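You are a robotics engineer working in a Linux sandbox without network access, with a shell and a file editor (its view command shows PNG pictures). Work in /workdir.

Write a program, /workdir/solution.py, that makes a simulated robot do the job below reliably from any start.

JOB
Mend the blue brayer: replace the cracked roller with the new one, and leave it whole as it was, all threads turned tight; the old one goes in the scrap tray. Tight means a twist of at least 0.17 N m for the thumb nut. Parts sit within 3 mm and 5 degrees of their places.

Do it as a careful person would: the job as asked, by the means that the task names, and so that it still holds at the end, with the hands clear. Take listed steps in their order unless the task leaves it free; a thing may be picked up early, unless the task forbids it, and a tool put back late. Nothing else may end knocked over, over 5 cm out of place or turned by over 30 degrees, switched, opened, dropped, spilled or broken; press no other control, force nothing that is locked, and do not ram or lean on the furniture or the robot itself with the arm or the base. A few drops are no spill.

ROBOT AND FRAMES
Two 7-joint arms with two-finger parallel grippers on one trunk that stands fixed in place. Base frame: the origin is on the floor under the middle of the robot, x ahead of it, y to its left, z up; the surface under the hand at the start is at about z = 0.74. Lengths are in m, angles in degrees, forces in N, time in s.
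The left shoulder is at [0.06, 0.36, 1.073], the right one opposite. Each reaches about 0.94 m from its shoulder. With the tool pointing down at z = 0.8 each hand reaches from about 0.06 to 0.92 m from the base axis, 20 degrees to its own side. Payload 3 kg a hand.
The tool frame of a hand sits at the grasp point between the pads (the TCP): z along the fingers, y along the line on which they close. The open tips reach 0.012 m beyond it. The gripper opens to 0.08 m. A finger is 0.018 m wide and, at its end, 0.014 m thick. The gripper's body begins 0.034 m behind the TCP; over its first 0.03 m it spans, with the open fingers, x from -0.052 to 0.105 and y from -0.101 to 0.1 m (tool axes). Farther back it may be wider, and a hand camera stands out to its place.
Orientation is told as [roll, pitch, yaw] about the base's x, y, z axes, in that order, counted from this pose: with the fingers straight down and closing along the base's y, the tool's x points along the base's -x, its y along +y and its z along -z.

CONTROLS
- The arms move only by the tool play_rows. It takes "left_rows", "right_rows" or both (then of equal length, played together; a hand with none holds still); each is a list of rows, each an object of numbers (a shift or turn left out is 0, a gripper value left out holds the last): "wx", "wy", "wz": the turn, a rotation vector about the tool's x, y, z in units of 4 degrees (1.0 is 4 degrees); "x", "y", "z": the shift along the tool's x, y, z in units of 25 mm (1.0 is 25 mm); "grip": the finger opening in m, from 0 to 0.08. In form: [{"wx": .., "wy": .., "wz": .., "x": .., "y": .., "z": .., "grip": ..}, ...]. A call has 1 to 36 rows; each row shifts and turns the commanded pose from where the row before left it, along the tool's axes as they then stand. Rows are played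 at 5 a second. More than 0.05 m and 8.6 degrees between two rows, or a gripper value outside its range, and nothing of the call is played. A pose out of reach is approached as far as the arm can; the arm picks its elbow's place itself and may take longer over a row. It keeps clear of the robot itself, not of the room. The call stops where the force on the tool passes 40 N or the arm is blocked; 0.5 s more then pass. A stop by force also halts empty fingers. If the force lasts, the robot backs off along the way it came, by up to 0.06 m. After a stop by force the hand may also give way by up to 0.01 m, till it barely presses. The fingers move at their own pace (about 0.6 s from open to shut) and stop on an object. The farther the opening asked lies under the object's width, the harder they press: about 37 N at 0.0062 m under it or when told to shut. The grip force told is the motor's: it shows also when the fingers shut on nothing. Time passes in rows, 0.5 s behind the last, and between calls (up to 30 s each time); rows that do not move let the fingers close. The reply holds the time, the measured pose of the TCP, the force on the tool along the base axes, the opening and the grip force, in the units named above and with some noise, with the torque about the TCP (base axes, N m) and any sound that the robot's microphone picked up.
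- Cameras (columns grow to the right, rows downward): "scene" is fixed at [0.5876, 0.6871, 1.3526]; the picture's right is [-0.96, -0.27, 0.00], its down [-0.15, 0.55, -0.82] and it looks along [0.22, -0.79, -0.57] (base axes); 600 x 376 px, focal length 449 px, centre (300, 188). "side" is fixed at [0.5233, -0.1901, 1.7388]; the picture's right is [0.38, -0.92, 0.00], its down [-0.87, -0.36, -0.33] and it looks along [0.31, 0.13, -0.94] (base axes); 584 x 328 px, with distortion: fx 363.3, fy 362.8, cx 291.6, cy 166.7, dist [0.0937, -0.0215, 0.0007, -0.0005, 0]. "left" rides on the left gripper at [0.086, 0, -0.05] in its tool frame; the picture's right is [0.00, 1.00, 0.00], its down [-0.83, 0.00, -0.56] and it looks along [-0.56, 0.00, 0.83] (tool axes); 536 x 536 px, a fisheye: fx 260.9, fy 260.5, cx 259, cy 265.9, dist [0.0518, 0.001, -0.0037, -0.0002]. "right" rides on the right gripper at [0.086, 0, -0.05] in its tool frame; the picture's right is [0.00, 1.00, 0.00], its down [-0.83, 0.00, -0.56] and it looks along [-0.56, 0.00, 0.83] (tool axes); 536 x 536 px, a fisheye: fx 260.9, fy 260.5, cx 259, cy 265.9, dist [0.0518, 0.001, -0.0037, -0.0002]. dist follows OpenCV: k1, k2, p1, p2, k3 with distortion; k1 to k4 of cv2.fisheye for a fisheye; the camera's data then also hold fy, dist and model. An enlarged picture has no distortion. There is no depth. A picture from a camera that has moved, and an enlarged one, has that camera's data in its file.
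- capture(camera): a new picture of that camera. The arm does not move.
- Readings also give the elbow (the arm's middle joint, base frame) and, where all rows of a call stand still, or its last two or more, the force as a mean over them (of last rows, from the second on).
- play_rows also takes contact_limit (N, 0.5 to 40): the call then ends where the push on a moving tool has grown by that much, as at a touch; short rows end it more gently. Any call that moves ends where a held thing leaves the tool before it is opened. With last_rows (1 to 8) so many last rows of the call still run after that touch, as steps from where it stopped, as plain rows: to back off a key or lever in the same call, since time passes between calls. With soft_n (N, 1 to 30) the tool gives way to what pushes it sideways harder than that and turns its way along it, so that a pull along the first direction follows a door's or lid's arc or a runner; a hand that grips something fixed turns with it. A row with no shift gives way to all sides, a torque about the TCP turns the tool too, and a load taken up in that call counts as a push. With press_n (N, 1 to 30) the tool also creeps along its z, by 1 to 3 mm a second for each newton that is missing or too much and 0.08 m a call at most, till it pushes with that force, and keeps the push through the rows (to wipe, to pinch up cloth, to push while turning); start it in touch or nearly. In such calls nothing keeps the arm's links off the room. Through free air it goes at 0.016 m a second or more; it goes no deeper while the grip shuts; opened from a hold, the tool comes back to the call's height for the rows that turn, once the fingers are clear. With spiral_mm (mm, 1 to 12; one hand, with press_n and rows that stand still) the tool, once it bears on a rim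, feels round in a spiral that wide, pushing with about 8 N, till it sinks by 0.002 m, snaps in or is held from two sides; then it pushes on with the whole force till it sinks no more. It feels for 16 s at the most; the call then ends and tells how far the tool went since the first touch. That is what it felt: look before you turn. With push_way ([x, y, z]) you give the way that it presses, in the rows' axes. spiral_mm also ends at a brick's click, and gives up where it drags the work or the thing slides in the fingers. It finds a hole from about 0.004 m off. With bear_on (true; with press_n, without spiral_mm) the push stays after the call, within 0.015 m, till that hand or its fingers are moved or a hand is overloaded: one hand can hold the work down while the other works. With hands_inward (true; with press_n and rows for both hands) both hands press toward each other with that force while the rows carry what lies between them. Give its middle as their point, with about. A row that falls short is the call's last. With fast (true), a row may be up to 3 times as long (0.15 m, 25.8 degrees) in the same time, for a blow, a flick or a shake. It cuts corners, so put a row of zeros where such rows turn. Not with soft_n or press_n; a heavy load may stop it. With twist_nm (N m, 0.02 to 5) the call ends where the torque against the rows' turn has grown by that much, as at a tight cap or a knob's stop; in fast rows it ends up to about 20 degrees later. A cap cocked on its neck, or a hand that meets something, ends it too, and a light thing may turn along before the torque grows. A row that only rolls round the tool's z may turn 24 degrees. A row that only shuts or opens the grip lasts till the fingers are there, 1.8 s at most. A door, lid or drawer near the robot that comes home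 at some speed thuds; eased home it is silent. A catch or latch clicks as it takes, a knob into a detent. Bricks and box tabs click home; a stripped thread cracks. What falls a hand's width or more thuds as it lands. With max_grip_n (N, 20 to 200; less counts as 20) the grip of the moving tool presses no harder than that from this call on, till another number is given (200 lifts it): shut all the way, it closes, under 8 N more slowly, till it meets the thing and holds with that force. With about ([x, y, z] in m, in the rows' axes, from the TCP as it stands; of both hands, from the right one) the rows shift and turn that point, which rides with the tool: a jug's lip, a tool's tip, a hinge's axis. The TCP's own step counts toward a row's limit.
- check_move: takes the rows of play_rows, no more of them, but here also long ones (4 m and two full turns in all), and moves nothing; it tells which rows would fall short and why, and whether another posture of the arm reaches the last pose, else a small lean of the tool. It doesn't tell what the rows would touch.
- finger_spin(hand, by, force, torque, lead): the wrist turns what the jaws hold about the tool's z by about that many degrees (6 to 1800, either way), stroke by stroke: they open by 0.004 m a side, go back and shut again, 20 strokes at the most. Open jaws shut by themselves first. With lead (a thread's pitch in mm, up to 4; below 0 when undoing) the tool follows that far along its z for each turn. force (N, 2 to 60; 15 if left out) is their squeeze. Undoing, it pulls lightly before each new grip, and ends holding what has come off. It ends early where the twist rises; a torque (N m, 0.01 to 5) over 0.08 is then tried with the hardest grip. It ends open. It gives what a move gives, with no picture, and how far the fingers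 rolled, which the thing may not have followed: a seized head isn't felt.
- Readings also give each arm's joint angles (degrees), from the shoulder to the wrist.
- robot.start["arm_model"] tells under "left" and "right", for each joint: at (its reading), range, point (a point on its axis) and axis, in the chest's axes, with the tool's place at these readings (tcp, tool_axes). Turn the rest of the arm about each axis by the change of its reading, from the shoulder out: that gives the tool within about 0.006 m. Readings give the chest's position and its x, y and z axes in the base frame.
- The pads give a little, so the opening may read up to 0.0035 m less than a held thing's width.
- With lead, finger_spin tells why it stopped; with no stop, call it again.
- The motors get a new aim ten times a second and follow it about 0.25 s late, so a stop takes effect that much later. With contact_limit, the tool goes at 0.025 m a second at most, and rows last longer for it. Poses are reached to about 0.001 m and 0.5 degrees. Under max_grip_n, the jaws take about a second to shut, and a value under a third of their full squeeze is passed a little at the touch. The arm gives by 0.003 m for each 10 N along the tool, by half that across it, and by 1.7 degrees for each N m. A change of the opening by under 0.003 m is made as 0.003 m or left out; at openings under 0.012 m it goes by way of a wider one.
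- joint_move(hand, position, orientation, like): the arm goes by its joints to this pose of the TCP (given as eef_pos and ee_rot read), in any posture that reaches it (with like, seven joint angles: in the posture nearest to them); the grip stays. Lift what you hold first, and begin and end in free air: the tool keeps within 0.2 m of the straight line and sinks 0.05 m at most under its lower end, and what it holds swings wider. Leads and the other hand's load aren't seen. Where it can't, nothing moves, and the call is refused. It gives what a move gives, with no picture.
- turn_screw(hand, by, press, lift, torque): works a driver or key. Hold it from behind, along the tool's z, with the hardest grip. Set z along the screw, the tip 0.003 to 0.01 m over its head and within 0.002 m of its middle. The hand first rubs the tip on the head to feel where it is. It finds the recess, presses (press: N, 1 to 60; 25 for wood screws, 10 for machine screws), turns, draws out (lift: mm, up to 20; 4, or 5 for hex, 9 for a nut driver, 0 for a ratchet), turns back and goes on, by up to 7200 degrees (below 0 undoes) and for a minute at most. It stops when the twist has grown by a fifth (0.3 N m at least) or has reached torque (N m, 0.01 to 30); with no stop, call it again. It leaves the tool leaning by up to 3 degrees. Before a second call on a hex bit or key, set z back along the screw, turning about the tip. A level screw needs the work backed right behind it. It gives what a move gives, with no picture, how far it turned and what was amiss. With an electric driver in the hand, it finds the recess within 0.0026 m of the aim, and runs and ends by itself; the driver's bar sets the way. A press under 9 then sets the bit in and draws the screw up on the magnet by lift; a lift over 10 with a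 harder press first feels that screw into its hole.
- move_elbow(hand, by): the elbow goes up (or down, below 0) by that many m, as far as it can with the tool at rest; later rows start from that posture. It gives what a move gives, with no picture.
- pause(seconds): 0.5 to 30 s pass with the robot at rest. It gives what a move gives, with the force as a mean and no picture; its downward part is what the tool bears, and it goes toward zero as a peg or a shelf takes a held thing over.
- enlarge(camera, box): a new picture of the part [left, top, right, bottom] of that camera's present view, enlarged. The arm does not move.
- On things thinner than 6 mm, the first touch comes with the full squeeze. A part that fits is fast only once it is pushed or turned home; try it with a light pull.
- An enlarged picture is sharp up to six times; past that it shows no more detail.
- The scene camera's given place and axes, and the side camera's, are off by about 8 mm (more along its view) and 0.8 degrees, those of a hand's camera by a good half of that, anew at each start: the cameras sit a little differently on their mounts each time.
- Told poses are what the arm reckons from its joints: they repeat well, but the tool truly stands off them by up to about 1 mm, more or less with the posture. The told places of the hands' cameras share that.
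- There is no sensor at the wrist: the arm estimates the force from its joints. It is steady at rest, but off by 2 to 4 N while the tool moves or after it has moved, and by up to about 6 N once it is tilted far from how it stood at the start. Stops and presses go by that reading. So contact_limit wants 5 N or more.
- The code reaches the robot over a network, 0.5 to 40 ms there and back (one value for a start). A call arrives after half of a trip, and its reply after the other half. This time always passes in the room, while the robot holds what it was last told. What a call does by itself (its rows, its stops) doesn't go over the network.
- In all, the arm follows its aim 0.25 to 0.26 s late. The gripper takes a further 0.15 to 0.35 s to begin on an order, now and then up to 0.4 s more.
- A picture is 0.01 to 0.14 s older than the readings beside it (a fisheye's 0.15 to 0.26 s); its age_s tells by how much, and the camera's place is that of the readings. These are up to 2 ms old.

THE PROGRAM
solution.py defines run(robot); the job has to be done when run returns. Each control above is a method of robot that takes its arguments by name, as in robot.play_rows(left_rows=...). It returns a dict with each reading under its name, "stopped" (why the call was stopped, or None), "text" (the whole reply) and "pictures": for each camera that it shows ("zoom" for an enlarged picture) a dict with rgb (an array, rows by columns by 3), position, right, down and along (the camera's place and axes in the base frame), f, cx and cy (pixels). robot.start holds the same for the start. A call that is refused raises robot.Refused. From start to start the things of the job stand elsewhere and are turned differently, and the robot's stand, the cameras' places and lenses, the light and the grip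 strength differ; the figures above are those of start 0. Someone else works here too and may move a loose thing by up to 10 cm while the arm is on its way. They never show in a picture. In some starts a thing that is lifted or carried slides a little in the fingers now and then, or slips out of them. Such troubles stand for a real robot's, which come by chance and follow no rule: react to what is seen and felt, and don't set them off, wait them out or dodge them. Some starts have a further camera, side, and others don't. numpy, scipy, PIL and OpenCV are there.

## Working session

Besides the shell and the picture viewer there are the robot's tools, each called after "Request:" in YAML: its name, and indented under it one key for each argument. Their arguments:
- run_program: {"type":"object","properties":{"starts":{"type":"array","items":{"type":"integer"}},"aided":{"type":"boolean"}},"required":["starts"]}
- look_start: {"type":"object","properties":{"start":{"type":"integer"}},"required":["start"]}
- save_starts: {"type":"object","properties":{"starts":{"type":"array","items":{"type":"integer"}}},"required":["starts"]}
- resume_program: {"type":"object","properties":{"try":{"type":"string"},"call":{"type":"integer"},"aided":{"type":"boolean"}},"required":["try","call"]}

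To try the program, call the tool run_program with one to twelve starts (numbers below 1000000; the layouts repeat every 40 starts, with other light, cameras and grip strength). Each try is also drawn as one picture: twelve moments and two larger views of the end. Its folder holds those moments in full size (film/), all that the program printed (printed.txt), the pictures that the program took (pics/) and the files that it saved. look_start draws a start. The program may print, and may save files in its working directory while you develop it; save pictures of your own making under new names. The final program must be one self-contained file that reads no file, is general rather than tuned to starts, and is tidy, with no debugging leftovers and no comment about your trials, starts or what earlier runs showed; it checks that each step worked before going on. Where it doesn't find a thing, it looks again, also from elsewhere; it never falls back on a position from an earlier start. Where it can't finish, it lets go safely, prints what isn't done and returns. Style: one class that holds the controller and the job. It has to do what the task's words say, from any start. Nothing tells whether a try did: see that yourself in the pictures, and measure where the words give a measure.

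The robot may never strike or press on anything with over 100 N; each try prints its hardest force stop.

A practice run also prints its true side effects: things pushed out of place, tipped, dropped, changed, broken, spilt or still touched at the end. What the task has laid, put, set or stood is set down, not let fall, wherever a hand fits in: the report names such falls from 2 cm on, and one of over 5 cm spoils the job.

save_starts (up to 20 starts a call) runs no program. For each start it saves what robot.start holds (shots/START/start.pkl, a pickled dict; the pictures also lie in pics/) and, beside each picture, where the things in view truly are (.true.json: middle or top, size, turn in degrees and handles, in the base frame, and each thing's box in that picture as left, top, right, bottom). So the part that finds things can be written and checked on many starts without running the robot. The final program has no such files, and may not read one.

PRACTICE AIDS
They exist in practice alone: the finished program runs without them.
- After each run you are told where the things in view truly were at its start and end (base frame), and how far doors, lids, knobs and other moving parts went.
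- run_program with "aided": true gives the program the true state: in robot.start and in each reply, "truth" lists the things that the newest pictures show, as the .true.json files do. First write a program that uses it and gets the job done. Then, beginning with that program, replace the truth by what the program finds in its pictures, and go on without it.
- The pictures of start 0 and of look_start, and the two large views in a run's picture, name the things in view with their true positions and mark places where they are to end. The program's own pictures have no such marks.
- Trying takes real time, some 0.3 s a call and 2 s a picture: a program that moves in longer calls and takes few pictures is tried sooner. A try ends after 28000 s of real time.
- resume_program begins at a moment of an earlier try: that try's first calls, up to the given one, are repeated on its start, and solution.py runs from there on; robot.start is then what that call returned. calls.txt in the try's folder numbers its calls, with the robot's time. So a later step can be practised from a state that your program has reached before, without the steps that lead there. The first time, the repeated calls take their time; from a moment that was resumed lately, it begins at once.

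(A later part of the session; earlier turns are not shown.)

```bash
cd /workdir/src && sed -n 520,775p main.py
```

```text
        return [(self.brayer.bulk, bench)] + [body for _, tool, opening in self.work_poses(bench)
                                              for body in hand_bodies(tool, opening)]

    def good_bench(self, bench, *ignored, spare=0.0):
        """Whether both arms can do their work with the brayer at this place."""
        others = self.obstacles(self.brayer, *ignored) + [(self.old.bulk, self.scrap_place())]
        poses = self.work_poses(bench)
        return (abs(yaw_of(bench)) < 36 and self.table_room(self.brayer, bench) > 0.008 + spare
                and all(reaches(hand, tool, 0.006 + spare) for hand, tool, _ in poses)
                and reaches("left", bench @ HOLD_LOOK, spare)
                and all(arms_apart({"left": poses[0][1], "right": tool}, spare) for _, tool, _ in poses[1:])
                and least_gap(self.work_space(bench), others) > 0.004 + 1.5 * spare)

    def spare_parts(self):
        return [part for part in self.parts if not part.mounted and part is not self.old]

    def choose_bench(self):
        """The nearest good place for the brayer, if need be one that loose parts have to leave."""
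        here = self.brayer.place
        if self.good_bench(here, spare=0.002 if self.bench is None else -0.001):
            return here
        benches = [flat(x, y, yaw) for x in np.arange(self.table["front"] + 0.08, 0.8, 0.01)
                   for y in np.arange(-0.26, 0.16, 0.01) for yaw in range(-25, 26, 5)]
        benches.sort(key=lambda bench: math.dist(here[:2, 3], bench[:2, 3]) + abs(yaw_of(bench)) / 2000)
        starts, loose = self.ways(self.brayer, here), self.spare_parts()
        for ignored, spare in (([], 0.006), (loose, 0.006), (loose, 0.002), (loose, 0)):
            for bench in benches:
                if self.good_bench(bench, *ignored, spare=spare) and (ignored or self.ways(self.brayer, bench, starts)):
                    return bench
        raise RuntimeError("there is no room to mend the brayer")

    def spots(self, item, starts, ends):
        """Places on the table where one of the ways in starts can lay the item and one in ends can fetch it.

        The cheapest is near, roomy and easily reached. For a roller it is far from the table's edges, and for a part
        that goes into the brayer it is to the right of that. The way that lays the item is given with each.
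        """
        here = (item.place if item.place is not None else self.seat_of(item))[:2, 3]
        shoulders = [SHOULDER[hand][:2] for hand in (starts[0].hand, ends[0].hand)]
        busy = [] if item is self.old or item is self.brayer else self.work_space(self.bench)
        front, right, run_out = self.table["front"], self.table["right"], 0.13 * (item.part is ROLLER)
        cells = [(0.3 * math.dist(here, (x, y)) + sum(2 * max(math.dist(s, (x, y)) - 0.7, 0) for s in shoulders)
                  + 25 * max(run_out - min(x - front, y - right), 0)
                  + (5 if busy and ends[0].hand == "right" and y > self.bench[1, 3] - 0.05 else 0), x, y)
                 for x in np.arange(front + 0.03, 0.9, 0.02) for y in np.arange(right + 0.03, 0.25, 0.02)]
        others, options = self.obstacles(item), []
        for (cost, x, y), yaw in itertools.product(sorted(cells), range(0, min(item.period, 180), 30)):
            if options and (cost > min(options, key=by_cost).cost - 0.1 or len(options) > 50):
                break
            place = flat(x, y, yaw) @ item.rest
            body = [(item.bulk, place)]
            room = min(self.table_room(item, place) - 0.005, least_gap(body, others), least_gap(body, busy))
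            laid = self.ways(item, place, starts) if room > 0.007 else []
            fetched = self.ways(item, place, ends) if laid else []
            if fetched:
                way = next(way for way in starts if way.hand == laid[0].hand and way.grip is laid[0].grip)
                cost += laid[0].cost + fetched[0].cost + 10 * (0.04 - room) + 100 * max(0.013 - room, 0)
                if item.part is ROLLER:     # it had better not face the front edge
                    cost += 0.3 * abs(place[1, 0])
                if item.part is NUT:
                    cost += 3 * self.risk(item, [self.seat_of(item)[:2, 3], place[:2, 3]])
                options.append(SimpleNamespace(cost=cost, place=place, way=way))
        return options

    def free_spot(self, item, starts, ends):
        """The best of the spots; failing those, one where the hand can change its grip."""
        regrips = plain_ways([starts[0].hand], item.grips)
        for laying, fetching in ((shortlist(starts), shortlist(ends)), (starts, ends), (starts, regrips)):
            options = self.spots(item, laying, fetching)
            if options:
                return min(options, key=by_cost)
        raise RuntimeError(f"there is no room to lay the {item.name} down")

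    # ------------------------------------------------------------ handling

    def close_on(self, hand, tool, width, opening):
        """Goes in from the last look and grips; backs out again if what it meets is not what was seen."""
        self.steer(hand, backed(tool, HOVER))
        if self.ease(hand, tool) < 0.003:
            self.play(hand, [{"grip": 0}])
            if abs(self.gap(hand) - width) < 0.004:
                return True
        self.back_out(hand, opening)
        return False

    def back_out(self, hand, opening):
        self.load = None
        self.set_jaws(hand, opening)
        self.glide(hand, [backed(self.tool(hand), HOVER)], 0.012)

    def approach(self, hand, tool, opening, item, lookout=None):
        """Goes near a grip for a last look, and gives the corrected grip; None if that is to be planned again."""
        before = item.place
        self.set_jaws(hand, opening)
        self.travel(hand, backed(tool, HOVER) if lookout is None else lookout)
        if not self.confirm(hand, item):
            return None
        self.observe_neighbours(hand, item)
        shift, angle = apart(before, item.place)
        tool = item.place @ inverse(before) @ tool
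        fits = reaches(hand, tool, -0.005) and self.hand_room(hand, tool, opening, item) > item.room - 0.0005
        return tool if fits and shift < 0.012 and angle < 8 else None

    def take(self, item, way):
        """Grips the item. False if that is to be planned again."""
        tool = self.approach(way.hand, way.tool, item.opening, self.brayer if item.mounted else item)
        if tool is None:
            return False
        if not self.close_on(way.hand, tool, item.width, item.opening):
            item.room += 0.001
            return False
        if item.mounted:
            self.mount(item, False)
        if item is self.brayer and self.home is None:
            self.home = item.place
        self.load, self.carrier, self.grasp, item.fallen = item, way.hand, inverse(way.grip), False
        return True

    def regard_load(self, *more):
        """Measures how the load sits in the fingers. The pictures, which also show the further points, are given back."""
        hand, item = self.carrier, self.load
        views = self.look(hand, np.concatenate([carry(item.place, item.part.points), *more]))
        if self.match(views, item, (2, 1, 2, 1, 4, 1), self.tool(hand)):
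            self.grasp = inverse(self.tool(hand)) @ item.place
        return views

    def retrieve(self):
        """Finds what has slipped out of the fingers."""
        hand, item = self.carrier, self.load
        self.back_out(hand, item.opening)
        item.fallen = bool(item.lies)
        self.find(item)
        return False

    def held_ways(self, place):
        """The way, if there is one, in which the load can be laid at this place as it is held."""
        return self.ways(self.load, place, [Way(self.carrier, inverse(self.grasp), 0)])

    def lay(self, place):
        """Sets the load down at this place, lets go and looks where it lies. False if it slips out before."""
        hand, item, ways = self.carrier, self.load, self.held_ways(place)
        if not ways:
            return False
        aim = ways[0].tool @ self.grasp
        if not self.travel(hand, raised(ways[0].tool, 0.012)):
            return self.retrieve()
        self.regard_load()
        if self.hand_room(hand, aim @ inverse(self.grasp), item.width, item) <= 0:     # it has turned in the fingers
            aim = ways[0].tool @ self.grasp
            aim = raised(aim, lowest([(item.bulk, place)]) - lowest([(item.bulk, aim)]))
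        self.steer(hand, raised(aim, 0.01) @ inverse(self.grasp))
        self.ease(hand, raised(aim, -0.0015) @ inverse(self.grasp))
        self.back_out(hand, item.opening)
        item.place = place
        self.confirm(hand, item)
        return True

    def scrap(self):
        """Lays the load in the tray, after a last look at that."""
        ways = self.held_ways(self.scrap_place())
        if ways and not self.travel(self.carrier, raised(ways[0].tool, HOVER)):
            return self.retrieve()
        return bool(ways) and self.confirm(self.carrier, self.tray) and self.lay(self.scrap_place())

    def shift_room(self, item, way, opening, shift):
        """The least room that an item and the hand on it have while they slide and turn (x, y, yaw) on the table."""
        room = 0.04
        for part in (1, 0.5, 0.75, 0.25):
            motion = sliding(way.tool, part * np.array(shift))
            if room > 0 and reaches(way.hand, motion @ way.tool):
                room = min(room, least_gap([(item.bulk, raised(motion @ item.place, 0.004))], self.obstacles(item)),
                           self.hand_room(way.hand, motion @ way.tool, opening, item),
                           self.table_room(item, motion @ item.place) - 0.01)
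            else:
                return 0
        return room

    def shift_plans(self, item, grips, opening, shifts):
        """Those of the shifts that one of the grips can make; the cheapest bring the item to where it can be gripped."""
        plans = []
        for way in self.ways(item, item.place, plain_ways(self.free_hands(), grips), opening):
            for shift in map(np.array, shifts):
                room, place = self.shift_room(item, way, opening, shift), sliding(way.tool, shift) @ item.place
                after = self.ways(item, place) if room > 0.002 else []
                gain = math.dist(SHOULDER[way.hand], item.place[:3, 3]) - math.dist(SHOULDER[way.hand], place[:3, 3])
                if after or room > 0.002 and gain > 0.01:
                    cost = after[0].cost + 3 * math.hypot(*shift[:2]) + abs(shift[2]) / 300 if after else 10 - 20 * gain
                    cost += 60 * max(0.008 - room, 0)
                    plans.append(SimpleNamespace(cost=cost, way=way, opening=opening, shift=shift))
        return plans

    def roll(self, item, hand, tool, shift):
        """Rolls a roller under the shut fingertips, which go twice as far as it does."""
        start, end = (backed(sliding(tool, times * shift) @ tool, 0.008) for times in (-0.5, 1.5))
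        path = [start] + line(hand, start, end, 0.003)
        self.glide(hand, [backed(start, HOVER - 0.008), start], 0.012)
        self.call("play_rows", **{hand + "_rows": [{}] * 8 + list(map(row, path, path[1:]))}, press_n=6)
        item.place = sliding(tool, shift) @ item.place
        self.back_out(hand, 0)

    def drag(self, item, hand, tool, shift):
        """Draws a roller along the table by its axle's end."""
        if self.close_on(hand, tool, 0.006, AXLE_OPENING):
            self.ease(hand, sliding(tool, shift) @ tool)
            item.place = self.tool(hand) @ inverse(tool) @ item.place
            self.back_out(hand, AXLE_OPENING)

    def shift_roller(self, item):
        """Moves a roller that lies too far off for a proper grip, or too near to something. False if it cannot."""
        across = [(*(length * item.place[:2, 1]), 0) for length in (0.018, -0.018, 0.027, -0.027)]
        nearer = list(itertools.product(np.arange(-0.08, 0.001, 0.02), np.arange(-0.06, 0.061, 0.02), range(-45, 46, 15)))
        plans = self.shift_plans(item, TIPS_ON_ROLLER, 0, across)
        if all(plan.cost > 5 for plan in plans):
            plans += self.shift_plans(item, AXLE_GRIPS, AXLE_OPENING, nearer)
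        plan = min(plans, key=by_cost, default=None)
        tool = plan and self.approach(plan.way.hand, plan.way.tool, plan.opening, item)
        if tool is not None:
            (self.drag if plan.opening else self.roll)(item, plan.way.hand, tool, plan.shift)
            self.confirm(plan.way.hand, item)
        return plan is not None

    def tip_up(self, item):
        """Takes a fallen nut to a free spot and lays it as near upright as the hand can lean. False if no grip suits it."""
        grips = [(grasp, 8 * max(0.9 - righted(item, grasp)[2, 2], 0) + 0.003 / bite)
                 for grasp, bite in head_grips(item.place)]
        ways = [Way(hand, *costed) for hand in self.free_hands() for costed in grips]
        for way in self.ways(item, item.place, ways, spins=[np.eye(4)])[:10]:
            upright_ways = plain_ways([way.hand], item.grips)
            spot = self.free_spot(item, upright_ways, upright_ways).place
            places = [spot @ turn("z", yaw) @ righted(item, way.grip) for yaw in range(0, 360, 30)]
            laid = [(end.cost, place) for place in places for end in self.ways(item, place, [way])]
            if laid:
                if self.take(item, way):
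                    item.fallen = True
                    self.lay(min(laid, key=operator.itemgetter(0))[1])
                return True
        return False

    def make_room(self, item, looked):
        """Where no grip suits an item, it is shifted or looked at anew; after that, the brayer is taken from beside it."""
        if item.part is ROLLER and self.shift_roller(item):
            return
        if looked and item is not self.brayer and not item.mounted and item.place[2, 3] < TABLE + 0.028 and gap_between(
                item.bulk, item.place, self.brayer.bulk, self.brayer.place) < 0.025:
            self.release_brayer()
            self.set_aside(self.brayer, plain_ways(SIDE, self.brayer.grips))
        self.look_closely(item)

    def set_aside(self, item, ends):
        """Lays the item on a free spot from which one of the given ways can fetch it."""
        for attempt in range(2 * TRIES):
            if self.load:
                if self.lay(self.free_spot(item, [Way(self.carrier, inverse(self.grasp), 0)], ends).place):
                    return
                continue
            starts = [] if toppled(item, item.place) else self.ways(item, item.place)
```

```bash
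cd /workdir/src && sed -n 775,800p main.py; cat plan.py; cat parts.py
```

```text
            starts = [] if toppled(item, item.place) else self.ways(item, item.place)
            if not starts:
                if not (item.part is NUT and self.tip_up(item)):
                    self.make_room(item, looked=attempt > 0)
                continue
            starts = [way for way in starts if way.hand == ends[0].hand] or starts
            spot = self.free_spot(item, starts, ends)
            if self.take(item, spot.way) and self.lay(spot.place):
                return
        raise RuntimeError(f"the {item.name} would not be set aside")

    def goal_of(self, item):
        """Where an item is to end; None stands for a part's seat in the brayer."""
        return self.scrap_place() if item is self.old else self.home if item is self.brayer else None

    def delivered(self, item):
        goal = self.goal_of(item)
        if goal is None or self.load or item.mounted:
            return goal is None and item.mounted
        if item is self.old:
            return np.all(np.abs(offset(goal, item.place)[:3]) < (0.07, 0.045, 0.008))
        return np.all(np.array(apart(goal, item.place)) < (0.015, 8))

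    def bring(self, item):
        """Takes the item to its goal, by way of a free spot if no one grip suits both ends."""
        for _ in range(2 * TRIES):
from parts import *

# ---------------------------------------------------------------- the arms

SIDE = {"left": 1, "right": -1}
OTHER = {"left": "right", "right": "left"}
SHOULDER = {hand: np.array([0.06, 0.36 * side, 1.073]) for hand, side in SIDE.items()}
REST = {hand: upright((0.62, 0.48 * side, 0.95), 0) for hand, side in SIDE.items()}
POSTURE = [-12, 12, 0, 118, 0, 48, -12]        # the joints at rest, with the elbow straight up
LOOKOUTS = {hand: [upright((x, y * side, z), yaw * side) for x, y, z, yaw in (
    (0.70, 0.20, 1.0, 0), (0.66, 0.40, 0.98, 15), (0.72, 0.03, 0.99, -20), (0.62, 0.25, 0.93, 0), (0.72, 0.28, 0.93, -70))]
    for hand, side in SIDE.items()}
OUTLOOKS = {hand: [upright((0.6, y * side, 1.03), -15 * side) @ turn("y", -30) for y in (0.14, 0.3)]
            for hand, side in SIDE.items()}          # the hand leans back, so that its camera shows the whole board
HOVER = 0.045               # the hand takes its last look this far from a grip
TRIES = 6

# A way to handle a part: grip is the tool's pose in the part's axes, tool its pose in the room.
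Way = collections.namedtuple("Way", "hand grip cost tool", defaults=(None,))
by_cost = operator.attrgetter("cost")


def middle_yaw(hand, point):
    """The yaw at which the wrist is midway between its stops."""
    way = point - SHOULDER[hand]
    return math.degrees(math.atan2(way[1], way[0])) - 45 * SIDE[hand]


def lean_and_yaw(hand, tool):
    """The tool's lean as a rotation vector, and its yaw counted within the wrist's range."""
    up = -tool[:3, 2]
    sine = math.hypot(up[0], up[1])
    lean = np.array([-up[1], up[0], 0]) * math.atan2(sine, up[2]) / max(sine, 1e-9)
    yaw, middle = math.degrees(math.atan2(-tool[1, 0] - tool[0, 1], tool[1, 1] - tool[0, 0])), middle_yaw(hand, tool[:3, 3])
    return lean, middle + wrap(yaw - middle)


def wrist(hand, tool):
    """Where the forearm ends."""
    bend = backed(tool, 0.207)[:3, 3]
    across = SHOULDER[hand] - bend - ((SHOULDER[hand] - bend) @ tool[:3, 2]) * tool[:3, 2]
    return bend + 0.088 * across / np.linalg.norm(across)


def stretch(hand, tool):
    return math.dist(SHOULDER[hand], wrist(hand, tool))


def arms_apart(tools, spare):
    """Whether, seen from above, each forearm stays as far from the other hand as the robot demands."""
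    for hand in SIDE:
        forearm = np.linspace(wrist(hand, tools[hand]), SHOULDER[hand], 20)
        if np.linalg.norm((forearm - backed(tools[OTHER[hand]], 0.16)[:3, 3])[:, :2], axis=1).min() < 0.198 + spare:
            return False
    return True


def reaches(hand, tool, spare=0.0):
    return stretch(hand, tool) < 0.697 - spare and abs(lean_and_yaw(hand, tool)[1] - middle_yaw(hand, tool[:3, 3])) < 145


def awkwardness(hand, tool):
    lean, yaw = lean_and_yaw(hand, tool)
    return (0.6 * np.linalg.norm(lean) + abs(yaw - middle_yaw(hand, tool[:3, 3]) - 45 * SIDE[hand]) / 1500
            + 10 * max(stretch(hand, tool) - 0.675, 0))


def plain_ways(hands, grips):
    return [Way(hand, g, 5 * abs(g[0, 3])) for hand in hands for g in grips]


def seat_ways(part):
    """The ways in which the right hand can fit a part."""
    return plain_ways(["right"], part.grips[:part.seat_grips])


def shortlist(ways):
    """The first few ways, and all those that grip a part in its middle."""
    return [way for n, way in enumerate(ways) if n < 4 or abs(way.grip[0, 3]) < 0.01]


def line(hand, a, b, step):
    """Tool poses from a, not included, straight to b, no two farther apart than one row may take."""
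    (lean0, yaw0), (lean1, yaw1) = lean_and_yaw(hand, a), lean_and_yaw(hand, b)
    swing = abs(yaw1 - yaw0) + math.degrees(np.linalg.norm(lean1 - lean0))
    count = max(1, math.ceil(max(apart(a, b)[0] / step, swing / 8) - 1e-6))
    return [pose(a[:3, 3] + t * (b[:3, 3] - a[:3, 3]), Rotation.from_rotvec(lean0 + t * (lean1 - lean0)).as_matrix())
            @ upright((0, 0, 0), yaw0 + t * (yaw1 - yaw0)) for t in np.arange(1, count + 1) / count]


def row(a, b):
    step = offset(a, b)
    return dict(zip(("x", "y", "z", "wx", "wy", "wz"), np.r_[step[:3] / 0.025, np.degrees(step[3:]) / 4].tolist()))


def rolls(degrees, step=24):
    """Rows that add so many degrees to the yaw of an upright tool."""
    count = math.ceil(abs(degrees) / step)
    return [{"wz": -degrees / count / 4} for _ in range(count)]


def hand_bodies(tool, opening):
    return [(HAND, tool), (jaws(round(1000 * opening)), tool)]


def lowest(bodies):
    """Height of the lowest point of these placed shapes over the table."""
    return min((body.points @ at[2, :3]).min() + at[2, 3] for body, at in bodies) - TABLE


def head_grips(place):
    """Grips across the head of a nut that lies anyhow, each with how far down the head's sides the pads come."""
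    head = carry(place, (0, 0, 0.011))
    top = max(head[2] + 0.004 * abs(place[2, 2]), TABLE + 0.0095)
    tools = [upright((*head[:2], top), yaw) @ turn("y", lean)
             for yaw in range(0, 360, 10) for lean in (-24, -12, 0, 15, 30, 48)]
    return [(inverse(place) @ raised(tool, np.abs(tool[2, :3]) @ (0.009, 0, 0.012) - bite), bite)
            for tool in tools for bite in (0.002, 0.005, 0.009) if abs(tool[:3, 1] @ place[:3, 2]) < 0.2]


def righted(item, grasp):
    """The pose, about the origin, in which the hand can lay a nut down nearest to upright when it has this grip."""
    tool = max((upright((0, 0, 0), 0) @ turn("y", lean) for lean in range(-24, 46, 3)),
               key=lambda tool: (tool @ inverse(grasp))[2, 2])
    place = pose(axes=(tool @ inverse(grasp))[:3, :3])
    height = min(lowest([(item.bulk, place)]), lowest(hand_bodies(place @ grasp, item.opening)) - 0.0035)
    return raised(place, -TABLE - height)


def least_gap(bodies, others):
    return min((gap_between(*body, *other) for body in bodies for other in others), default=0.04)
from geo import *

# ---------------------------------------------------------------- the hand and the things on the table

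HAND_SOLIDS = [box(-21, 21, -102, 102, -110, -33), box(-53, -29, -18, 18, -83, -45), rod(2, -270, -110, 47)]
HAND = shape(HAND_SOLIDS + [box(76, 113, -18, 18, -87, -48), box(21, 76, -18, 18, -100, -70)], pitch=0.008)


@functools.lru_cache(maxsize=None)
def jaws(millimetres):
    """The two fingers at this opening."""
    half, solids = millimetres / 2, []
    for side in (-1, 1):
        solids += [box(-10, 10, side * half, side * (half + 15), -12, 12.5),
                   box(-11, 11, side * (half + 4), side * (half + 28), -34, -10)]
    return shape(solids, pitch=0.005)


# The brayer's axes: the origin on the table midway between the studs, x along the roller, y along the handle.
FERRULE = [rod(1, 12.6, 30.7, 8, 0, 27.4)]
FRAME = [box(-65, 65, -12.6, 12.6, 22, 36), *pair(53.3, 65, -37.4, -12.6, 17, 36),
         *pair(53.3, 65, -46.3, -37.4, 17, 27), *pair(53.3, 65, -57.5, -46.3, 17, 36),
         *pair(53.5, 64.7, -56.5, -45, 0, 17), *pair(53.5, 64.7, 0.3, 11, 0, 22),
         rod(2, 36, 51.8, 3, -50), rod(2, 36, 51.8, 3, 50), *FERRULE]
HANDLE = [rod(1, 30.7, 142, 13.7, 0, 27.4)]
ROLLER = shape([rod(0, -49.5, 49.5, 21.9), rod(0, -51, 51, 20.5), rod(0, -64, 64, 3.4)])
KEEPER = shape([box(-64.8, 64.8, -12.7, 12.4, 0, 5.1), *pair(53.3, 64.8, -56.7, -12.7, 0, 5.1),
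                box(-12.9, 12.9, -10.4, 2.6, 5.1, 19.7)], [rod(2, 0, 5.1, 3.4, -50), rod(2, 0, 5.1, 3.4, 50)])
NUT = shape([rod(2, 6.5, 15, 12.75), rod(2, 15, 16, 11.7), rod(2, 0, 6.5, 8.4)], [rod(2, 0, 16, 3.3)], 0.0012)
CRADLE = shape([box(-65, 65, -63, 63, 0, 6), *pair(53.3, 65, -63, 63, 6, 27), *pair(53.3, 65, -63, -44.5, 27, 36),
                *pair(53.3, 65, -35.5, 35.5, 27, 36), *pair(53.3, 65, 44.5, 63, 27, 36)])
TRAY = shape([box(-88, 88, -58, 58, 0, 4), *pair(87, 90, -57, 57, 0, 30), box(-87, 87, 57, 60, 0, 30),
              box(-87, 87, -60, -57, 0, 30)], pitch=0.004)
BOARD = shape([box(0, 2, -210, 210, 0, 297)], pitch=0.005)

ROLLER_RADIUS = 0.0219
HANDLE_WIDTH = 0.0278
HOLD = pose((0, 0.12, 0.0195)) @ turn("x", -20) @ upright((0, 0, 0), -90)     # the left tool, deep over the handle
HOLD_LOOK = upright((0, 0.09, 0.105), -90)                                    # and where it looks before that
NUT_LEVEL = 0.022           # height of the right tool over a nut's seat while it turns the nut
NUT_OPENING = 0.032
STROKE = 120                # degrees that a nut is turned between two grips
FREE_RISE = 0.006           # a nut that has left its thread rests this high over its seat
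STROKES_TO_FREE = 19
LYING = (4, 4, 0, 0, 0, 3)  # how far off, in mm and degrees, a first find of something flat on the table may be


def grip(point, yaw, lean, depth):
    """A tool pose in a part's axes that stops short of the point by depth, leaning about its closing line."""
    return backed(upright(point, yaw) @ turn("y", lean), depth)


def patch(weight, solid):
    """Points on a flat box and just round it, weighted so that they sum up how its colour stands out."""
    wide = solid.half > 0
    inner = np.stack(np.meshgrid(*[np.linspace(-h, h, 7) if h else [0.0] for h in solid.half]), -1).reshape(-1, 3)
    border = inner[np.any(np.abs(inner[:, wide]) > 0.99 * solid.half[wide], axis=1)]
    outer = border / np.maximum(solid.half, 1e-9) * (solid.half + 0.012)
    weights = np.r_[np.full(len(inner), weight / len(inner)), np.full(len(outer), -weight / len(outer))]
    return np.c_[solid.mid + np.r_[0.85 * inner, outer], weights]


def thing(name, part, bulk=None, tint=1.0, patches=(), period=360, rest=np.eye(4), spins=(np.eye(4),),
          slack=LYING, lies=(), room=0.0015, depth_error=0.003, push=0.012, **more):
    """Something on the table.

    part is the outline that pictures show, bulk what is to be kept clear of, tint how much bluer than the table its
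    patches are. It lies in the pose rest, looks alike after period degrees, and is as good after any of its spins.
    A part that has fallen is sought on each of its perches (level, roll and pitch), first round the point where it
    was lost. Seen from close by, it may have come to rest in any of its lies (yaw, roll and pitch), the likeliest first.
    Its size in a picture gives its distance to within depth_error, and it may have moved what it hit by push.
    """
    return SimpleNamespace(name=name, part=part, bulk=shape(bulk or part.solids, pitch=0.006), tint=tint, period=period,
                           patches=np.concatenate([np.zeros((0, 4)), *(patch(*p) for p in patches)]), rest=rest,
                           spins=spins, slack=slack, lies=lies, place=None, mounted=False, fallen=False, missed=False,
                           lost=np.array([0.75, 0, TABLE]), room=room, depth_error=depth_error, push=push, **more)


def roller(name, tint, seat_grips, seat_roll):
    """The first seat_grips of its grips also suit the brayer, where the hand leans away from the bar by seat_roll."""
    return thing(name, ROLLER, tint=tint, patches=[(1, box(-51, 51, -22, 22, 0, 0))], period=180,
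                 rest=pose((0, 0, ROLLER_RADIUS)), slack=(4, 4, 4, 0, 3, 3), width=0.043, opening=0.056,
                 lies=[(0, 0, 0), (0, 0, -18), (0, 0, 18)], fallen_slack=(4, 4, 5, 0, 7, 4),
                 perches=[(0, 0, 0), (0.022, 0, 0), (0.042, 0, 0), (0.018, 0, 18), (0.018, 0, -18)],
                 spins=[turn("x", roll) @ turn("z", yaw)
                        for roll in (0, -6, 6, -12, 12, -19, 19, -27, 27) for yaw in (0, 180)],
                 grips=[grip((x, 0, 0), 0, lean, 0.006) for offsets in ((0, -0.02, 0.02), (-0.036, 0.036))
                        for lean in (0, -15, -24, 15, 30, 40) for x in offsets],
                 seat=pose((0, -0.042, 0.031)), seat_spin=turn("x", seat_roll), seat_grips=seat_grips,
                 hovers=(0.034, 0.013), sunk=0.0025)


def lug_grips(height):
    return [grip((0, -0.004, height + 0.0125), yaw, lean, 0.008) for lean in (0, -18, 18, 35) for yaw in (90, 270)]


WHOLE_GRIPS = lug_grips(0.036)      # on the brayer: by the keeper's lug while that is fast, else by the handle's root
OPENED_GRIPS = [grip((0, 0.045, 0.0274), yaw, lean, 0.003) for lean in (0, -18, 18) for yaw in (90, 270)]
TIPS_ON_ROLLER = [grip((0, 0, ROLLER_RADIUS + abs(lean) / 6500), 0, lean, 0.012) for lean in (0, -22, 22, 35)]
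AXLE_OPENING = 0.016
AXLE_GRIPS = [grip((math.copysign(0.068, lean), 0, 0.0055), 0, lean, 0) for lean in (26, 32, 38, 46, -29)]


def keeper():
    return thing("keeper plate", KEEPER, tint=0.18, width=0.0253, opening=0.036, grips=lug_grips(0),
                 lies=[(0, 0, 0), (0, 18, 0), (0, -18, 0), (0, 0, 15), (0, 0, -15), (0, -36, 0), (0, 36, 0)],
                 fallen_slack=(4, 4, 5, 7, 7, 4),
                 perches=[(0, 0, 0), (0.022, 0, 0), (0.045, 0, 0), (0.008, -35, 0), (0.031, 33, 0),
                          (0.02, 0, 18), (0.02, 0, -18)],
                 patches=[(0.6, box(-65, 65, -12, 12, 5, 5)), *((0.2, arm) for arm in pair(54, 64, -56, -26, 5, 5))],
                 seat=pose((0, 0, 0.036)), seat_spin=np.eye(4), seat_grips=1, hovers=(0.026, 0.0185), sunk=0.0025)


def nut(name, x, first_yaw):
    """first_yaw is where a stroke begins, in the brayer's axes, so that the right hand stays clear of the left."""
    collar = [rod(2, 0, 6.5, 2.2, *carry(turn("z", yaw), (6.2, 0, 0))[:2]) for yaw in range(0, 360, 60)]    # open for a stud
    return thing(name, NUT, NUT.solids[:2] + collar,
                 tint=-0.3, patches=[(1, box(-9, 9, -9, 9, 12, 12))], period=1, width=0.024, opening=NUT_OPENING,
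                 slack=(4, 4, 0, 0, 0, 0), tight_rise=0.0, room=0.0005, fallen_slack=(3, 3, 3, 3, 7, 8),
                 depth_error=0.016, push=0.001,
                 lies=[(yaw, 0, pitch) for pitch, step in ((0, 360), (180, 360), (49, 30), (90, 30), (22, 60), (135, 30))
                       for yaw in range(0, 360, step)],
                 spins=[turn("z", yaw) for yaw in range(0, 360, 30)], first_yaw=first_yaw,
                 grips=[grip((0, 0, 0.011), 0, lean, depth) for lean, depth in ((0, 0.0105), (-15, 0.008), (30, 0.008))],
                 seat=pose((x, 0, 0.041)), seat_spin=turn("z", 90), seat_grips=1, hovers=(0.02, 0.013), sunk=0.008)


def toppled(item, place):
    return item.part is NUT and place[2, 2] < math.cos(math.radians(20))


def leaning(item, place):
    """Whether a roller or the keeper needs something besides the table to lie like this."""
    return item.part is not NUT and abs(place[2, 0]) > 0.1 or item.part is KEEPER and abs(place[2, 1]) > 0.2


def brayer():
    """Its height seems uncertain till the cameras are calibrated on it."""
    return thing("brayer", shape(FRAME), slack=(4, 4, 5, 0, 0, 3), tint=0.18, width=0.026, opening=0.036,
                 patches=[(0.5, box(-65, 65, -64, 6, 36, 36)), (-0.3, box(-11, 11, 50, 140, 27, 27)),
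                          *((-0.15, top) for top in pair(40, 60, -10, 10, 52, 52))])


def fixtures():
    return (thing("instruction board", BOARD, [box(-3, 40, -225, 225, -10, 305)], 0.15,
                  [(1, box(0, 0, -210, 210, 0, 40))], rest=turn("y", 27), slack=(4, 15, 3, 1, 0.5, 2)),
            thing("scrap tray", TRAY, tint=-0.25, patches=[(1, box(-90, 90, -60, 60, 15, 15))], period=180),
            thing("roller cradle", CRADLE, period=180))
```

```bash
cd /workdir/src && cat debug.py; cat ../runs/twist.py; cat ../runs/tight.py; ls ../runs | tail -30
```

```text
from main import *
import pickle,base64,time,traceback,sys
np.set_printoptions(suppress=True,precision=1,linewidth=220)
VERBOSE=None; SEED=0; CHAOS=None; STRESS={}; UPTO=None; RESUME=None; SAVE=True; LOG=None
def show(p): return '-' if p is None else '%s%s'%(np.round(p[:3,3]*1000,1),np.round(Rotation.from_matrix(p[:3,:3]).as_euler('xyz',degrees=True),1))
_fit=fit; FITS=[]
def fit(views,part,place,slack,pivot=None):
    out=_fit(views,part,place,slack,pivot); FITS.append((place,slack,pivot,*out)); return out
class Logged(Mender):
    n=0; depth=0; k=0
    def say(s,*a): print('%4d %6.1f'%(s.n,s.readings['time_s'])+' '*s.depth,*a,file=LOG,flush=True)
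    def call(s,control,**a):
        if control=='joint_move': s.say('joint_move',a['hand'],s.readings[a['hand']+'_joint angles'])
        rep=super().call(control,**a); s.n+=1
        if VERBOSE and VERBOSE[0]<=s.n<=VERBOSE[1]: s.say('v',control,len(a.get('right_rows',[])),show(s.tool('right')),[s.readings[k] for k in ('right_finger_gap','right_gripper_force','right_contact_force','right_ft_torque','left_finger_gap','left_contact_force','right_joint angles')],[l for l in rep['text'].split('\\n') if 'sound' in l or 'hear' in l])
        if VERBOSE and s.n>VERBOSE[1]: raise RuntimeError('enough')
        if control=='joint_move': s.say('   ->',rep['stopped'],s.readings[a['hand']+'_joint angles'],s.readings[a['hand']+'_eef_pos'])
        extra=[l for l in rep['text'].split('\n') if l.strip() and 'joints allow' not in l and 'stops so far' not in l and l.split(':')[0].split('_')[0] not in('left','right','time','chest position','chest axes','left joints','right joints')]
        if control=='play_rows' and (rep['stopped'] or extra):
            s.say('!',{k:v for k,v in a.items() if 'rows' not in k},rep['stopped'],[e[:200] for e in extra],'F',rep['right_contact_force'],rep['left_contact_force'],'T',rep['right_ft_torque'])
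        return rep
    def follow(s,hand,goal):
        if CHAOS and s.load and s.load.name.split()[-1] in CHAOS and s.drops.get(s.load.name,0)<CHAOS[s.load.name.split()[-1]] and s.rng.random()<.5:
            s.drops[s.load.name]=s.drops.get(s.load.name,0)+1
            path=[s.tool(hand)]
            for g in s.route(hand,goal): path+=line(hand,path[-1],g,.016)
            rows=[row(a,b) for a,b in zip(path,path[1:])]; k=int(s.rng.integers(2,len(rows)+1)) if len(rows)>2 else len(rows)
            rows=rows[:k+2]; rows[k-1]['grip']=s.load.width+.008
            s.play(hand,rows); s.say('INJECTED slip',k,len(path),show(s.load.place)); s.play(hand,[{'z':-1}]); s.play(hand,[{'grip':0}])
            return False
        return super().follow(hand,goal)
    def sight_seat(s,part,views):
        out=super().sight_seat(part,views)
        if CHAOS and s.load and s.drops.get('seat'+s.load.name,0)<CHAOS.get('seat',0) and s.rng.random()<(.5 if s.load.part is NUT else .15):
            s.drops['seat'+s.load.name]=1+s.drops.get('seat'+s.load.name,0)
            s.play('right',[{'grip':s.load.width+.008},{}]); s.say('INJECTED slip over seat',show(s.load.place)); s.play('right',[{'z':-1.2}]); s.play('right',[{'grip':0}])
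        return out
    def truth(s,item):
        name={'brayer':'brayer frame','instruction board':'leaflet'}.get(item.name,item.name.replace('near ','').replace('far ',''))
        T=[t for t in s.readings.get('truth',[]) if t['name']==name and 'centre' in t]
        if not T or item.place is None: return ''
        c={'brayer frame':(0,.042,.026),'keeper plate':(0,-.022,.010),'thumb nut':(0,0,.008),'scrap tray':(0,0,.015),'roller cradle':(0,0,.018)}.get(name,(0,0,0))
        p=carry(item.place,c) if name!='leaflet' else carry(item.place@turn('y',-27),(.0965,0,.13))
        t=min(T,key=lambda t:np.linalg.norm(p-t['centre']))
        return 'err%s yaw %.1f/%s tilt %s'%(np.round((p-t['centre'])*1000,1),yaw_of(item.place),t['yaw'],t['tilt'])
    def keep(s,views,item,tag,extra=None):
        if not SAVE or not views: return
        s.k+=1; name='v%03d_%d_%s_%s'%(s.k,s.n,item.name.replace(' ',''),tag)
        pickle.dump(dict(views=[dict(lens={k:v for k,v in v.lens.items() if k!='rgb'},jpg=cv2.imencode('.jpg',v.rgb,[1,96])[1],camera=v.camera,screens=v.screens,fingers=v.fingers) for v in views],
            part=item.part,name=item.name,fits=list(FITS),place=item.place,truth=s.readings.get('truth'),extra=extra),open(name+'.pkl','wb'))
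    def match(s,views,item,slack,pivot=None,**k):
        before=item.place; FITS.clear(); ok=super().match(views,item,slack,pivot,**k)
        st=offset(before,item.place)
        s.say('match',item.name,len(views),ok,'share',[round(f[-1],2) for f in FITS],'step',np.r_[st[:3]*1000,np.degrees(st[3:])],s.truth(item)); s.keep(views,item,'match'); return ok
    def spot(s,hand,view,plan,item):
        FITS.clear(); t=time.process_time(); ok=super().spot(hand,view,plan,item)
        s.say('spot',hand,item.name,ok,show(item.place),s.truth(item),'cpu %.1f'%(time.process_time()-t),sorted([round(f[-1],2) for f in FITS])[::-1][:8]); s.keep([view],item,'spot',s.table); return ok
    def look(s,hand,points):
        views=super().look(hand,points); s.looks=getattr(s,'looks',[])+[views]; s.looks=s.looks[-6:]; return views
    def spot_fallen(s,hand,view,plan,item):
        s.looks=[]; ok=super().spot_fallen(hand,view,plan,item); s.keep([view]+sum(s.looks,[]),item,'fallen',dict(table=s.table,obstacles=s.obstacles(item),lost=item.lost,sizes=[len(l) for l in s.looks])); return ok
    def best_lie(s,views,item,place):
        p,sh=super().best_lie(views,item,place); keep=item.place; item.place=p
        s.say('lie',item.name,len(views),'share %.2f'%sh,None if p is None else (np.round(carry(p,item.part.bounds.mid)*1000),'tilt %.0f'%math.degrees(math.acos(np.clip(p[2,2],-1,1)))),s.truth(item)); item.place=keep
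        FITS.clear()
        if keep is not None: s.keep(views,item,'lie',dict(table=s.table,obstacles=s.obstacles(item),found=p))
        return p,sh
    def stress(s,item,count):
        s.release_brayer()
        for k in range(count):
            s.say('------------ DROP',k,item.name); n=s.n; t0=s.readings['time_s']; R=s.rng
            try:
                for _ in range(5):
                    if s.load or s.take(item,s.ways(item,item.place,plain_ways(['right'],item.grips))[0]): break
                for _ in range(500):
                    u=R.random(); g=1 if item.part is NUT else 1.6
                    p=carry(s.brayer.place,(R.uniform(-.08,.07)*g,R.uniform(-.08*g,.02),0)) if u<.55 else (s.cradle if u<.65 and s.cradle.place is not None else s.new if u<.75 and item is not s.new else s.brayer).place[:3,3]+R.uniform(-.12,.12,3)*(1,1,0)
                    lean=R.choice([0,0,15,30,45,-20]) if item.part is NUT else R.choice([0,0,10])
                    t=upright((*p[:2],TABLE+.03),R.uniform(-40,120))@turn('y',lean)
                    if p[0]<s.table['front']+.085*g or p[1]>.12 or not reaches('right',raised(t,.06),.02) or not reaches('right',t,.02): continue
                    for lift in np.arange(0,.1,.004):
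                        B=hand_bodies(raised(t,lift),item.opening)+[(item.bulk,raised(t,lift)@s.grasp)]
                        if lowest(B)>.009 and least_gap(B,s.obstacles(item))>.008: break
                    else: continue
                    t=raised(t,lift+(R.uniform(0,.015) if item.part is NUT else 0))
                    if math.dist(t[:2,3],s.board.place[:2,3])>.1 and least_gap(B,[(s.board.bulk,s.board.place)])>.039: break
                if not s.travel('right',t): s.say('NATURAL slip')
                else:
                    v=R.normal(size=2)*.3; s.play('right',[{'grip':item.width+.008,'x':v[0]*.5,'y':v[1]*.2}]); s.say('INJECTED',show(s.load.place)); s.play('right',[{'z':-.4}])
                s.retrieve(); first=s.truth(item)
                s.set_aside(item,seat_ways(item) if item is not s.old else plain_ways(['right'],item.grips))
                s.say('RESULT ok',item.name,'first:',first,'| end:',s.truth(item),'calls',s.n-n,'time %.0f'%(s.readings['time_s']-t0))
            except Exception:
                s.say('RESULT FAIL',item.name,traceback.format_exc().strip().split('\n')[-1],[(t['centre'],t['tilt']) for t in s.readings.get('truth',[]) if t['name'] in item.name]); traceback.print_exc(file=LOG); raise
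    def calibrate(s,hand):
        FITS.clear(); ok=super().calibrate(hand); s.say('calib',hand,ok,show(s.correction[hand]),[round(f[-1],2) for f in FITS],s.truth(s.brayer),s.table); return ok
    def steer(s,hand,goal):
        n=s.n; super().steer(hand,goal); st=offset(goal,s.tool(hand))
        if np.linalg.norm(st[:3])>.0006: s.say('steer miss',s.n-n,np.r_[st[:3]*1000,np.degrees(st[3:])])
    def state(s):
        return dict(n=s.n,places=[i.place for i in s.things],mounted=[i.mounted for i in s.things],extra=[{k:v for k,v in vars(i).items() if k in('tight_rise',)} for i in s.things],
            lens={h:{**l,'rgb':np.zeros((l['rgb'].shape[0],1,0))} for h,l in s.lens.items()},readings={k:v for k,v in s.readings.items() if k not in('pictures','arm_model','truth')},
            **{k:getattr(s,k) for k in('eye','correction','table','steadied','home','bench')})
    def restore(s,d):
        for i,m,e in zip(s.things,d['mounted'],d['extra']): i.mounted=m; vars(i).update(e)
        s.brayer.place=d['places'][s.things.index(s.brayer) if 0 else 2]; s.mount(s.old,s.old.mounted)
        for i,p in zip(s.things,d['places']): i.place=p
        for k in('n','lens','eye','correction','table','steadied','home','bench'): setattr(s,k,d[k])
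        s.readings={**d['readings'],**s.readings}
    def run(s):
        steps=[s.look_round,s.steady_brayer]
        for p in s.nuts: steps.append(lambda p=p:(s.unscrew(p),s.set_aside(p,seat_ways(p))))
        steps+=[lambda:(s.steady_brayer(),s.set_aside(s.keeper,seat_ways(s.keeper)),s.release_brayer()),s.scrap_old_roller,s.steady_brayer]
        for p in (s.new,s.keeper,*s.nuts): steps.append(lambda p=p:s.bring(p))
        steps+=[s.release_brayer,s.put_brayer_back]
        first=0; s.drops={}; s.rng=np.random.default_rng(int(s.readings['pictures']['left']['rgb'].sum()) if 'left' in s.readings.get('pictures',{}) else SEED)
        if RESUME: first,d=pickle.loads(base64.b64decode(RESUME)); s.restore(d)
        try:
            for i in range(first,UPTO or len(steps)):
                pickle.dump((i,s.state()),open('state%02d.pkl'%i,'wb')); s.say('=========== STEP',i,'cpu %.0f'%time.process_time(),s.readings['left_joint angles'],s.readings['right_joint angles']); steps[i]()
                for name,count in STRESS.get(i,()): s.stress({'nut':s.nuts[0],'keeper':s.keeper,'new':s.new}[name],count)
            pickle.dump((i+1,s.state()),open('state%02d.pkl'%(i+1),'wb')); s.say('ALL DONE'); print('done')
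        except Exception: s.say('FAILED'); traceback.print_exc(file=LOG); print('FAILED step',i,'call',s.n,traceback.format_exc().strip().split('\n')[-1])
        s.depth=0
        if not UPTO: s.withdraw()
def brief(a):
    if isinstance(a,np.ndarray) and a.shape==(4,4): return show(a)
    if isinstance(a,Way): return 'Way(%s,%s)'%(a.hand,show(a.tool) if a.tool is not None else '')
    if isinstance(a,(list,tuple)): return '[%s]'%','.join(map(brief,a[:2]))
    if isinstance(a,(float,np.floating)): return '%.4f'%a
    return getattr(a,'name',None) or ('' if isinstance(a,(dict,SimpleNamespace)) else str(a))
def traced(name,enter):
    def f(s,*a,**k):
        if enter: s.say(name,*map(brief,a))
        s.depth+=1
        try: out=getattr(Mender,name)(s,*a,**k)
        finally: s.depth-=1
        if not enter: s.say(name,*map(brief,a[:2]),'->',brief(out),'gaps',s.gap('left'),s.gap('right'),'F',s.readings['right_contact_force'])
        elif out is not None: s.say(name,'->',brief(out))
        return out
    setattr(Logged,name,f)
for name in 'take lay scrap set_aside bring insert unscrew screw_down find retrieve shift_roller roll drag look_closely reach_nut tip_up make_room'.split(): traced(name,True)
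for name in 'choose_bench ease close_on seated nut_rise lift_off turn_down'.split(): traced(name,False)
def run(robot):
    global LOG
    LOG=open('log.txt','w'); Logged(robot).run(); LOG.close()
import glob,re,sys,collections
import numpy as np
S=[]
for f in sorted(glob.glob((sys.argv[1] if len(sys.argv)>1 else '0[234]')+'*/log.txt')):
    L=open(f).read().split('\n'); first={}; stops=[]; last=None
    for i,l in enumerate(L):
        m=re.search(r'nut_rise (\w+) thumb nut -> ([-\d.]+)',l)
        if m: first.setdefault(m.group(1),float(m.group(2)))
        m=re.search(r"twist_nm': ([\d.]+)\} stopped in row (\d+).*torque grew.* T \[(.*)\]",l)
        if m: stops.append((int(l.split()[0]),float(m.group(1)),int(m.group(2)),*eval(m.group(3))))
        m=re.search(r'turn_down (\w+) thumb nut (\d+) -> (\w+)',l)
        if m:
            n=next((re.search(r'-> ([-\d.]+)',x) for x in L[i:i+8] if 'nut_rise' in x),None)
            if n and m.group(1) in first: S.append(dict(f=f[:12],nut=m.group(1),step=int(m.group(2)),ok=m.group(3)=='True',d=1000*(float(n.group(1))-first[m.group(1)]),stops=stops))
            stops=[]
P=lambda a:np.percentile(a,[0,1,5,25,50,75,95,99,100]).round(2).tolist()
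false=[s for r in S if r['d']>1.2 for s in r['stops']]
print('false stops',len(false),'Tz',P([s[5] for s in false]),collections.Counter(s[2] for s in false),collections.Counter((r['nut'],r['step']) for r in S if r['d']>1.2 for s in r['stops']))
T=[r for r in S if r['ok'] and r['d']<1.2]
print('tight',len(T),'d',P([r['d'] for r in T]))
for k in (-3,-2,-1):
    Q=[r['stops'][k] for r in T if len(r['stops'])>=-k]; print(k,'Tz',P([s[5] for s in Q]),sorted(collections.Counter(s[2] for s in Q).items()))
for r in T:
    if r['stops'][-1][5]>-.2 or r['stops'][-1][2]>3: print(r['f'],r['nut'],r['step'],round(r['d'],1),[(s[1],s[2],s[5]) for s in r['stops'][-4:]])
print('down but not found tight',[(r['f'],r['nut'],round(r['d'],1),[(s[1],s[2],s[5]) for s in r['stops'][-3:]]) for r in S if not r['ok'] and r['d']<-.1][:12])
import glob,re,collections,sys
import numpy as np
rows=collections.Counter(); D=[]; odd=[]; bx=[]
for f in sorted(glob.glob((sys.argv[1] if len(sys.argv)>1 else '0[23]')+'*/log.txt')):
    L=open(f).read().split('\n'); first={}; stops=[]
    for i,l in enumerate(L):
        m=re.search(r'nut_rise (\w+) thumb nut -> ([-\d.]+)',l)
        if m: first.setdefault(m.group(1),float(m.group(2)))
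        m=re.search(r"twist_nm': ([\d.]+)\} stopped in row (\d+)",l)
        if m: stops.append(int(m.group(2)))
        m=re.search(r'turn_down (\w+) thumb nut (\d+) -> (\w+)',l)
        if m:
            if m.group(3)=='True':
                n=next((re.search(r'-> ([-\d.]+)',x) for x in L[i:i+8] if 'nut_rise' in x),None)
                e=next((re.search(r'err\[(.*?)\]',x) for x in L[i:i+8] if 'match brayer' in x),None)
                if n and m.group(1) in first:
                    d=1000*(float(n.group(1))-first[m.group(1)]); D.append(d); rows[tuple(stops[-2:])]+=1
                    if e: bx.append([float(a) for a in e.group(1).split()])
                    if d>.8 or max(stops[-1:])>4: odd.append((f[:12],m.group(1),m.group(2),stops,round(1000*first[m.group(1)],1),round(1000*float(n.group(1)),1)))
            stops=[]
print(len(D),'rise-tight pct',np.percentile(D,[0,5,50,95,100]).round(2)); print(sorted(rows.items())); print('brayer err',np.percentile(bx,[0,5,50,95,100],axis=0).round(1).T.tolist())
for o in odd: print(o)
040_start441
040_start442
040_start443
040_start444
040_start445
040_start446
040_start447
040_start448
040_start449
040_start450
040_start451
041_start480
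041_start483
041_start484
041_start485
041_start488
041_start491
041_start494
041_start503
041_start504
041_start506
041_start509
041_start511
042_start480
043_start480
drops.py
last.sh
rolls.py
tight.py
twist.py
```

```bash
cd /workdir/runs && ls 041_start494 | grep -v '^v[0-9]' ; cat 041_start494/printed.txt | head -30; grep -n "screw_down\|turn_down\|nut_rise\|twist_nm" 041_start494/log.txt | cut -c1-260 | tail -50
```

```text
calls.txt
film
film.png
log.txt
pics
printed.txt
solution.py
state00.pkl
state01.pkl
state02.pkl
state03.pkl
state04.pkl
state05.pkl
state06.pkl
state07.pkl
state08.pkl
state09.pkl
state10.pkl
state11.pkl
state12.pkl
state13.pkl
done
43:  91  133.0  nut_rise near thumb nut -> 0.0003 gaps 0.0277 0.0321 F [-0.1, -1.4, 0.9]
46: 100  151.2  nut_rise near thumb nut -> 0.0013 gaps 0.0277 0.0315 F [-0.3, -1.0, 0.6]
49: 139  248.6  nut_rise near thumb nut -> 0.0061 gaps 0.0275 0.0315 F [0.6, -1.2, -0.9]
67: 164  281.4  nut_rise far thumb nut -> 0.0005 gaps 0.0275 0.0319 F [0.7, -2.1, -0.5]
70: 173  299.3  nut_rise far thumb nut -> 0.0015 gaps 0.0275 0.0319 F [0.7, -1.8, 0.5]
73: 212  393.8  nut_rise far thumb nut -> 0.0064 gaps 0.0275 0.0315 F [0.2, -1.5, -0.7]
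175: 394  632.7   screw_down near thumb nut
178: 398  637.7    nut_rise near thumb nut -> 0.0061 gaps 0.0275 0.0326 F [2.0, -1.7, -1.5]
179: 410  670.2    turn_down near thumb nut 24 -> False gaps 0.0273 0.0238 F [-3.0, -3.0, 1.8]
182: 413  673.3    nut_rise near thumb nut -> 0.0043 gaps 0.0273 0.0319 F [0.8, -1.4, -0.5]
183: 423  701.0     ! {'twist_nm': 0.25} stopped in row 3 (right hand): the torque grew by the amount asked; the commanded pose is now the measured one ['stopped in row 3 (right hand): the torque grew by the amount asked; the commanded pose is now the measured
184: 425  706.1    turn_down near thumb nut 24 -> False gaps 0.0273 0.024 F [0.9, -0.7, -1.2]
187: 428  709.4    nut_rise near thumb nut -> 0.0025 gaps 0.0273 0.0319 F [0.7, -1.7, -0.2]
188: 432  720.5     ! {'twist_nm': 0.25} stopped in row 4 (right hand): the torque grew by the amount asked; the commanded pose is now the measured one ['stopped in row 4 (right hand): the torque grew by the amount asked; the commanded pose is now the measured
189: 440  748.5    turn_down near thumb nut 8 -> False gaps 0.0273 0.0231 F [0.4, -3.2, -0.4]
192: 443  751.8    nut_rise near thumb nut -> 0.0006 gaps 0.0273 0.0321 F [-0.2, -1.9, -1.2]
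193: 445  758.7     ! {'twist_nm': 0.25} stopped in row 13 (right hand): the torque grew by the amount asked; the commanded pose is now the measured one ['stopped in row 13 (right hand): the torque grew by the amount asked; the commanded pose is now the measur
194: 447  762.6     ! {'twist_nm': 0.25} stopped in row 3 (right hand): the torque grew by the amount asked; the commanded pose is now the measured one ['stopped in row 3 (right hand): the torque grew by the amount asked; the commanded pose is now the measured
195: 449  765.8     ! {'twist_nm': 0.25} stopped in row 2 (right hand): the torque grew by the amount asked; the commanded pose is now the measured one ['stopped in row 2 (right hand): the torque grew by the amount asked; the commanded pose is now the measured
196: 451  770.1     ! {'twist_nm': 0.25} stopped in row 2 (right hand): the torque grew by the amount asked; the commanded pose is now the measured one ['stopped in row 2 (right hand): the torque grew by the amount asked; the commanded pose is now the measured
197: 451  770.1    turn_down near thumb nut 8 -> True gaps 0.0273 0.0233 F [0.0, -1.9, 0.3]
200: 454  773.0    nut_rise near thumb nut -> 0.0005 gaps 0.0273 0.0323 F [0.9, -1.2, 0.9]
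218: 481  807.0   screw_down far thumb nut
221: 485  811.7    nut_rise far thumb nut -> 0.0064 gaps 0.0273 0.0323 F [1.0, -2.2, -0.2]
222: 497  845.1    turn_down far thumb nut 24 -> False gaps 0.0273 0.0235 F [-0.3, -0.4, 2.4]
225: 500  848.1    nut_rise far thumb nut -> 0.0044 gaps 0.0273 0.0317 F [0.7, -1.4, -1.0]
226: 510  874.6     ! {'twist_nm': 0.25} stopped in row 3 (right hand): the torque grew by the amount asked; the commanded pose is now the measured one ['stopped in row 3 (right hand): the torque grew by the amount asked; the commanded pose is now the measured
227: 512  879.1    turn_down far thumb nut 24 -> False gaps 0.0273 0.0235 F [1.9, -0.8, -0.8]
230: 515  881.8    nut_rise far thumb nut -> 0.0027 gaps 0.0273 0.0315 F [0.9, -2.2, -0.2]
231: 517  887.5     ! {'twist_nm': 0.25} stopped in row 7 (right hand): the torque grew by the amount asked; the commanded pose is now the measured one ['stopped in row 7 (right hand): the torque grew by the amount asked; the commanded pose is now the measured
232: 521  898.7     ! {'twist_nm': 0.25} stopped in row 4 (right hand): the torque grew by the amount asked; the commanded pose is now the measured one ['stopped in row 4 (right hand): the torque grew by the amount asked; the commanded pose is now the measured
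233: 527  920.7     ! {'twist_nm': 0.25} stopped in row 6 (right hand): the torque grew by the amount asked; the commanded pose is now the measured one ['stopped in row 6 (right hand): the torque grew by the amount asked; the commanded pose is now the measured
234: 529  925.5     ! {'twist_nm': 0.25} stopped in row 5 (right hand): the torque grew by the amount asked; the commanded pose is now the measured one ['stopped in row 5 (right hand): the torque grew by the amount asked; the commanded pose is now the measured
235: 531  929.7     ! {'twist_nm': 0.25} stopped in row 4 (right hand): the torque grew by the amount asked; the commanded pose is now the measured one ['stopped in row 4 (right hand): the torque grew by the amount asked; the commanded pose is now the measured
236: 531  929.7    turn_down far thumb nut 8 -> True gaps 0.0273 0.0238 F [-0.4, -1.0, 0.0]
239: 534  932.8    nut_rise far thumb nut -> 0.0012 gaps 0.0273 0.0317 F [0.1, -1.4, 0.1]
```

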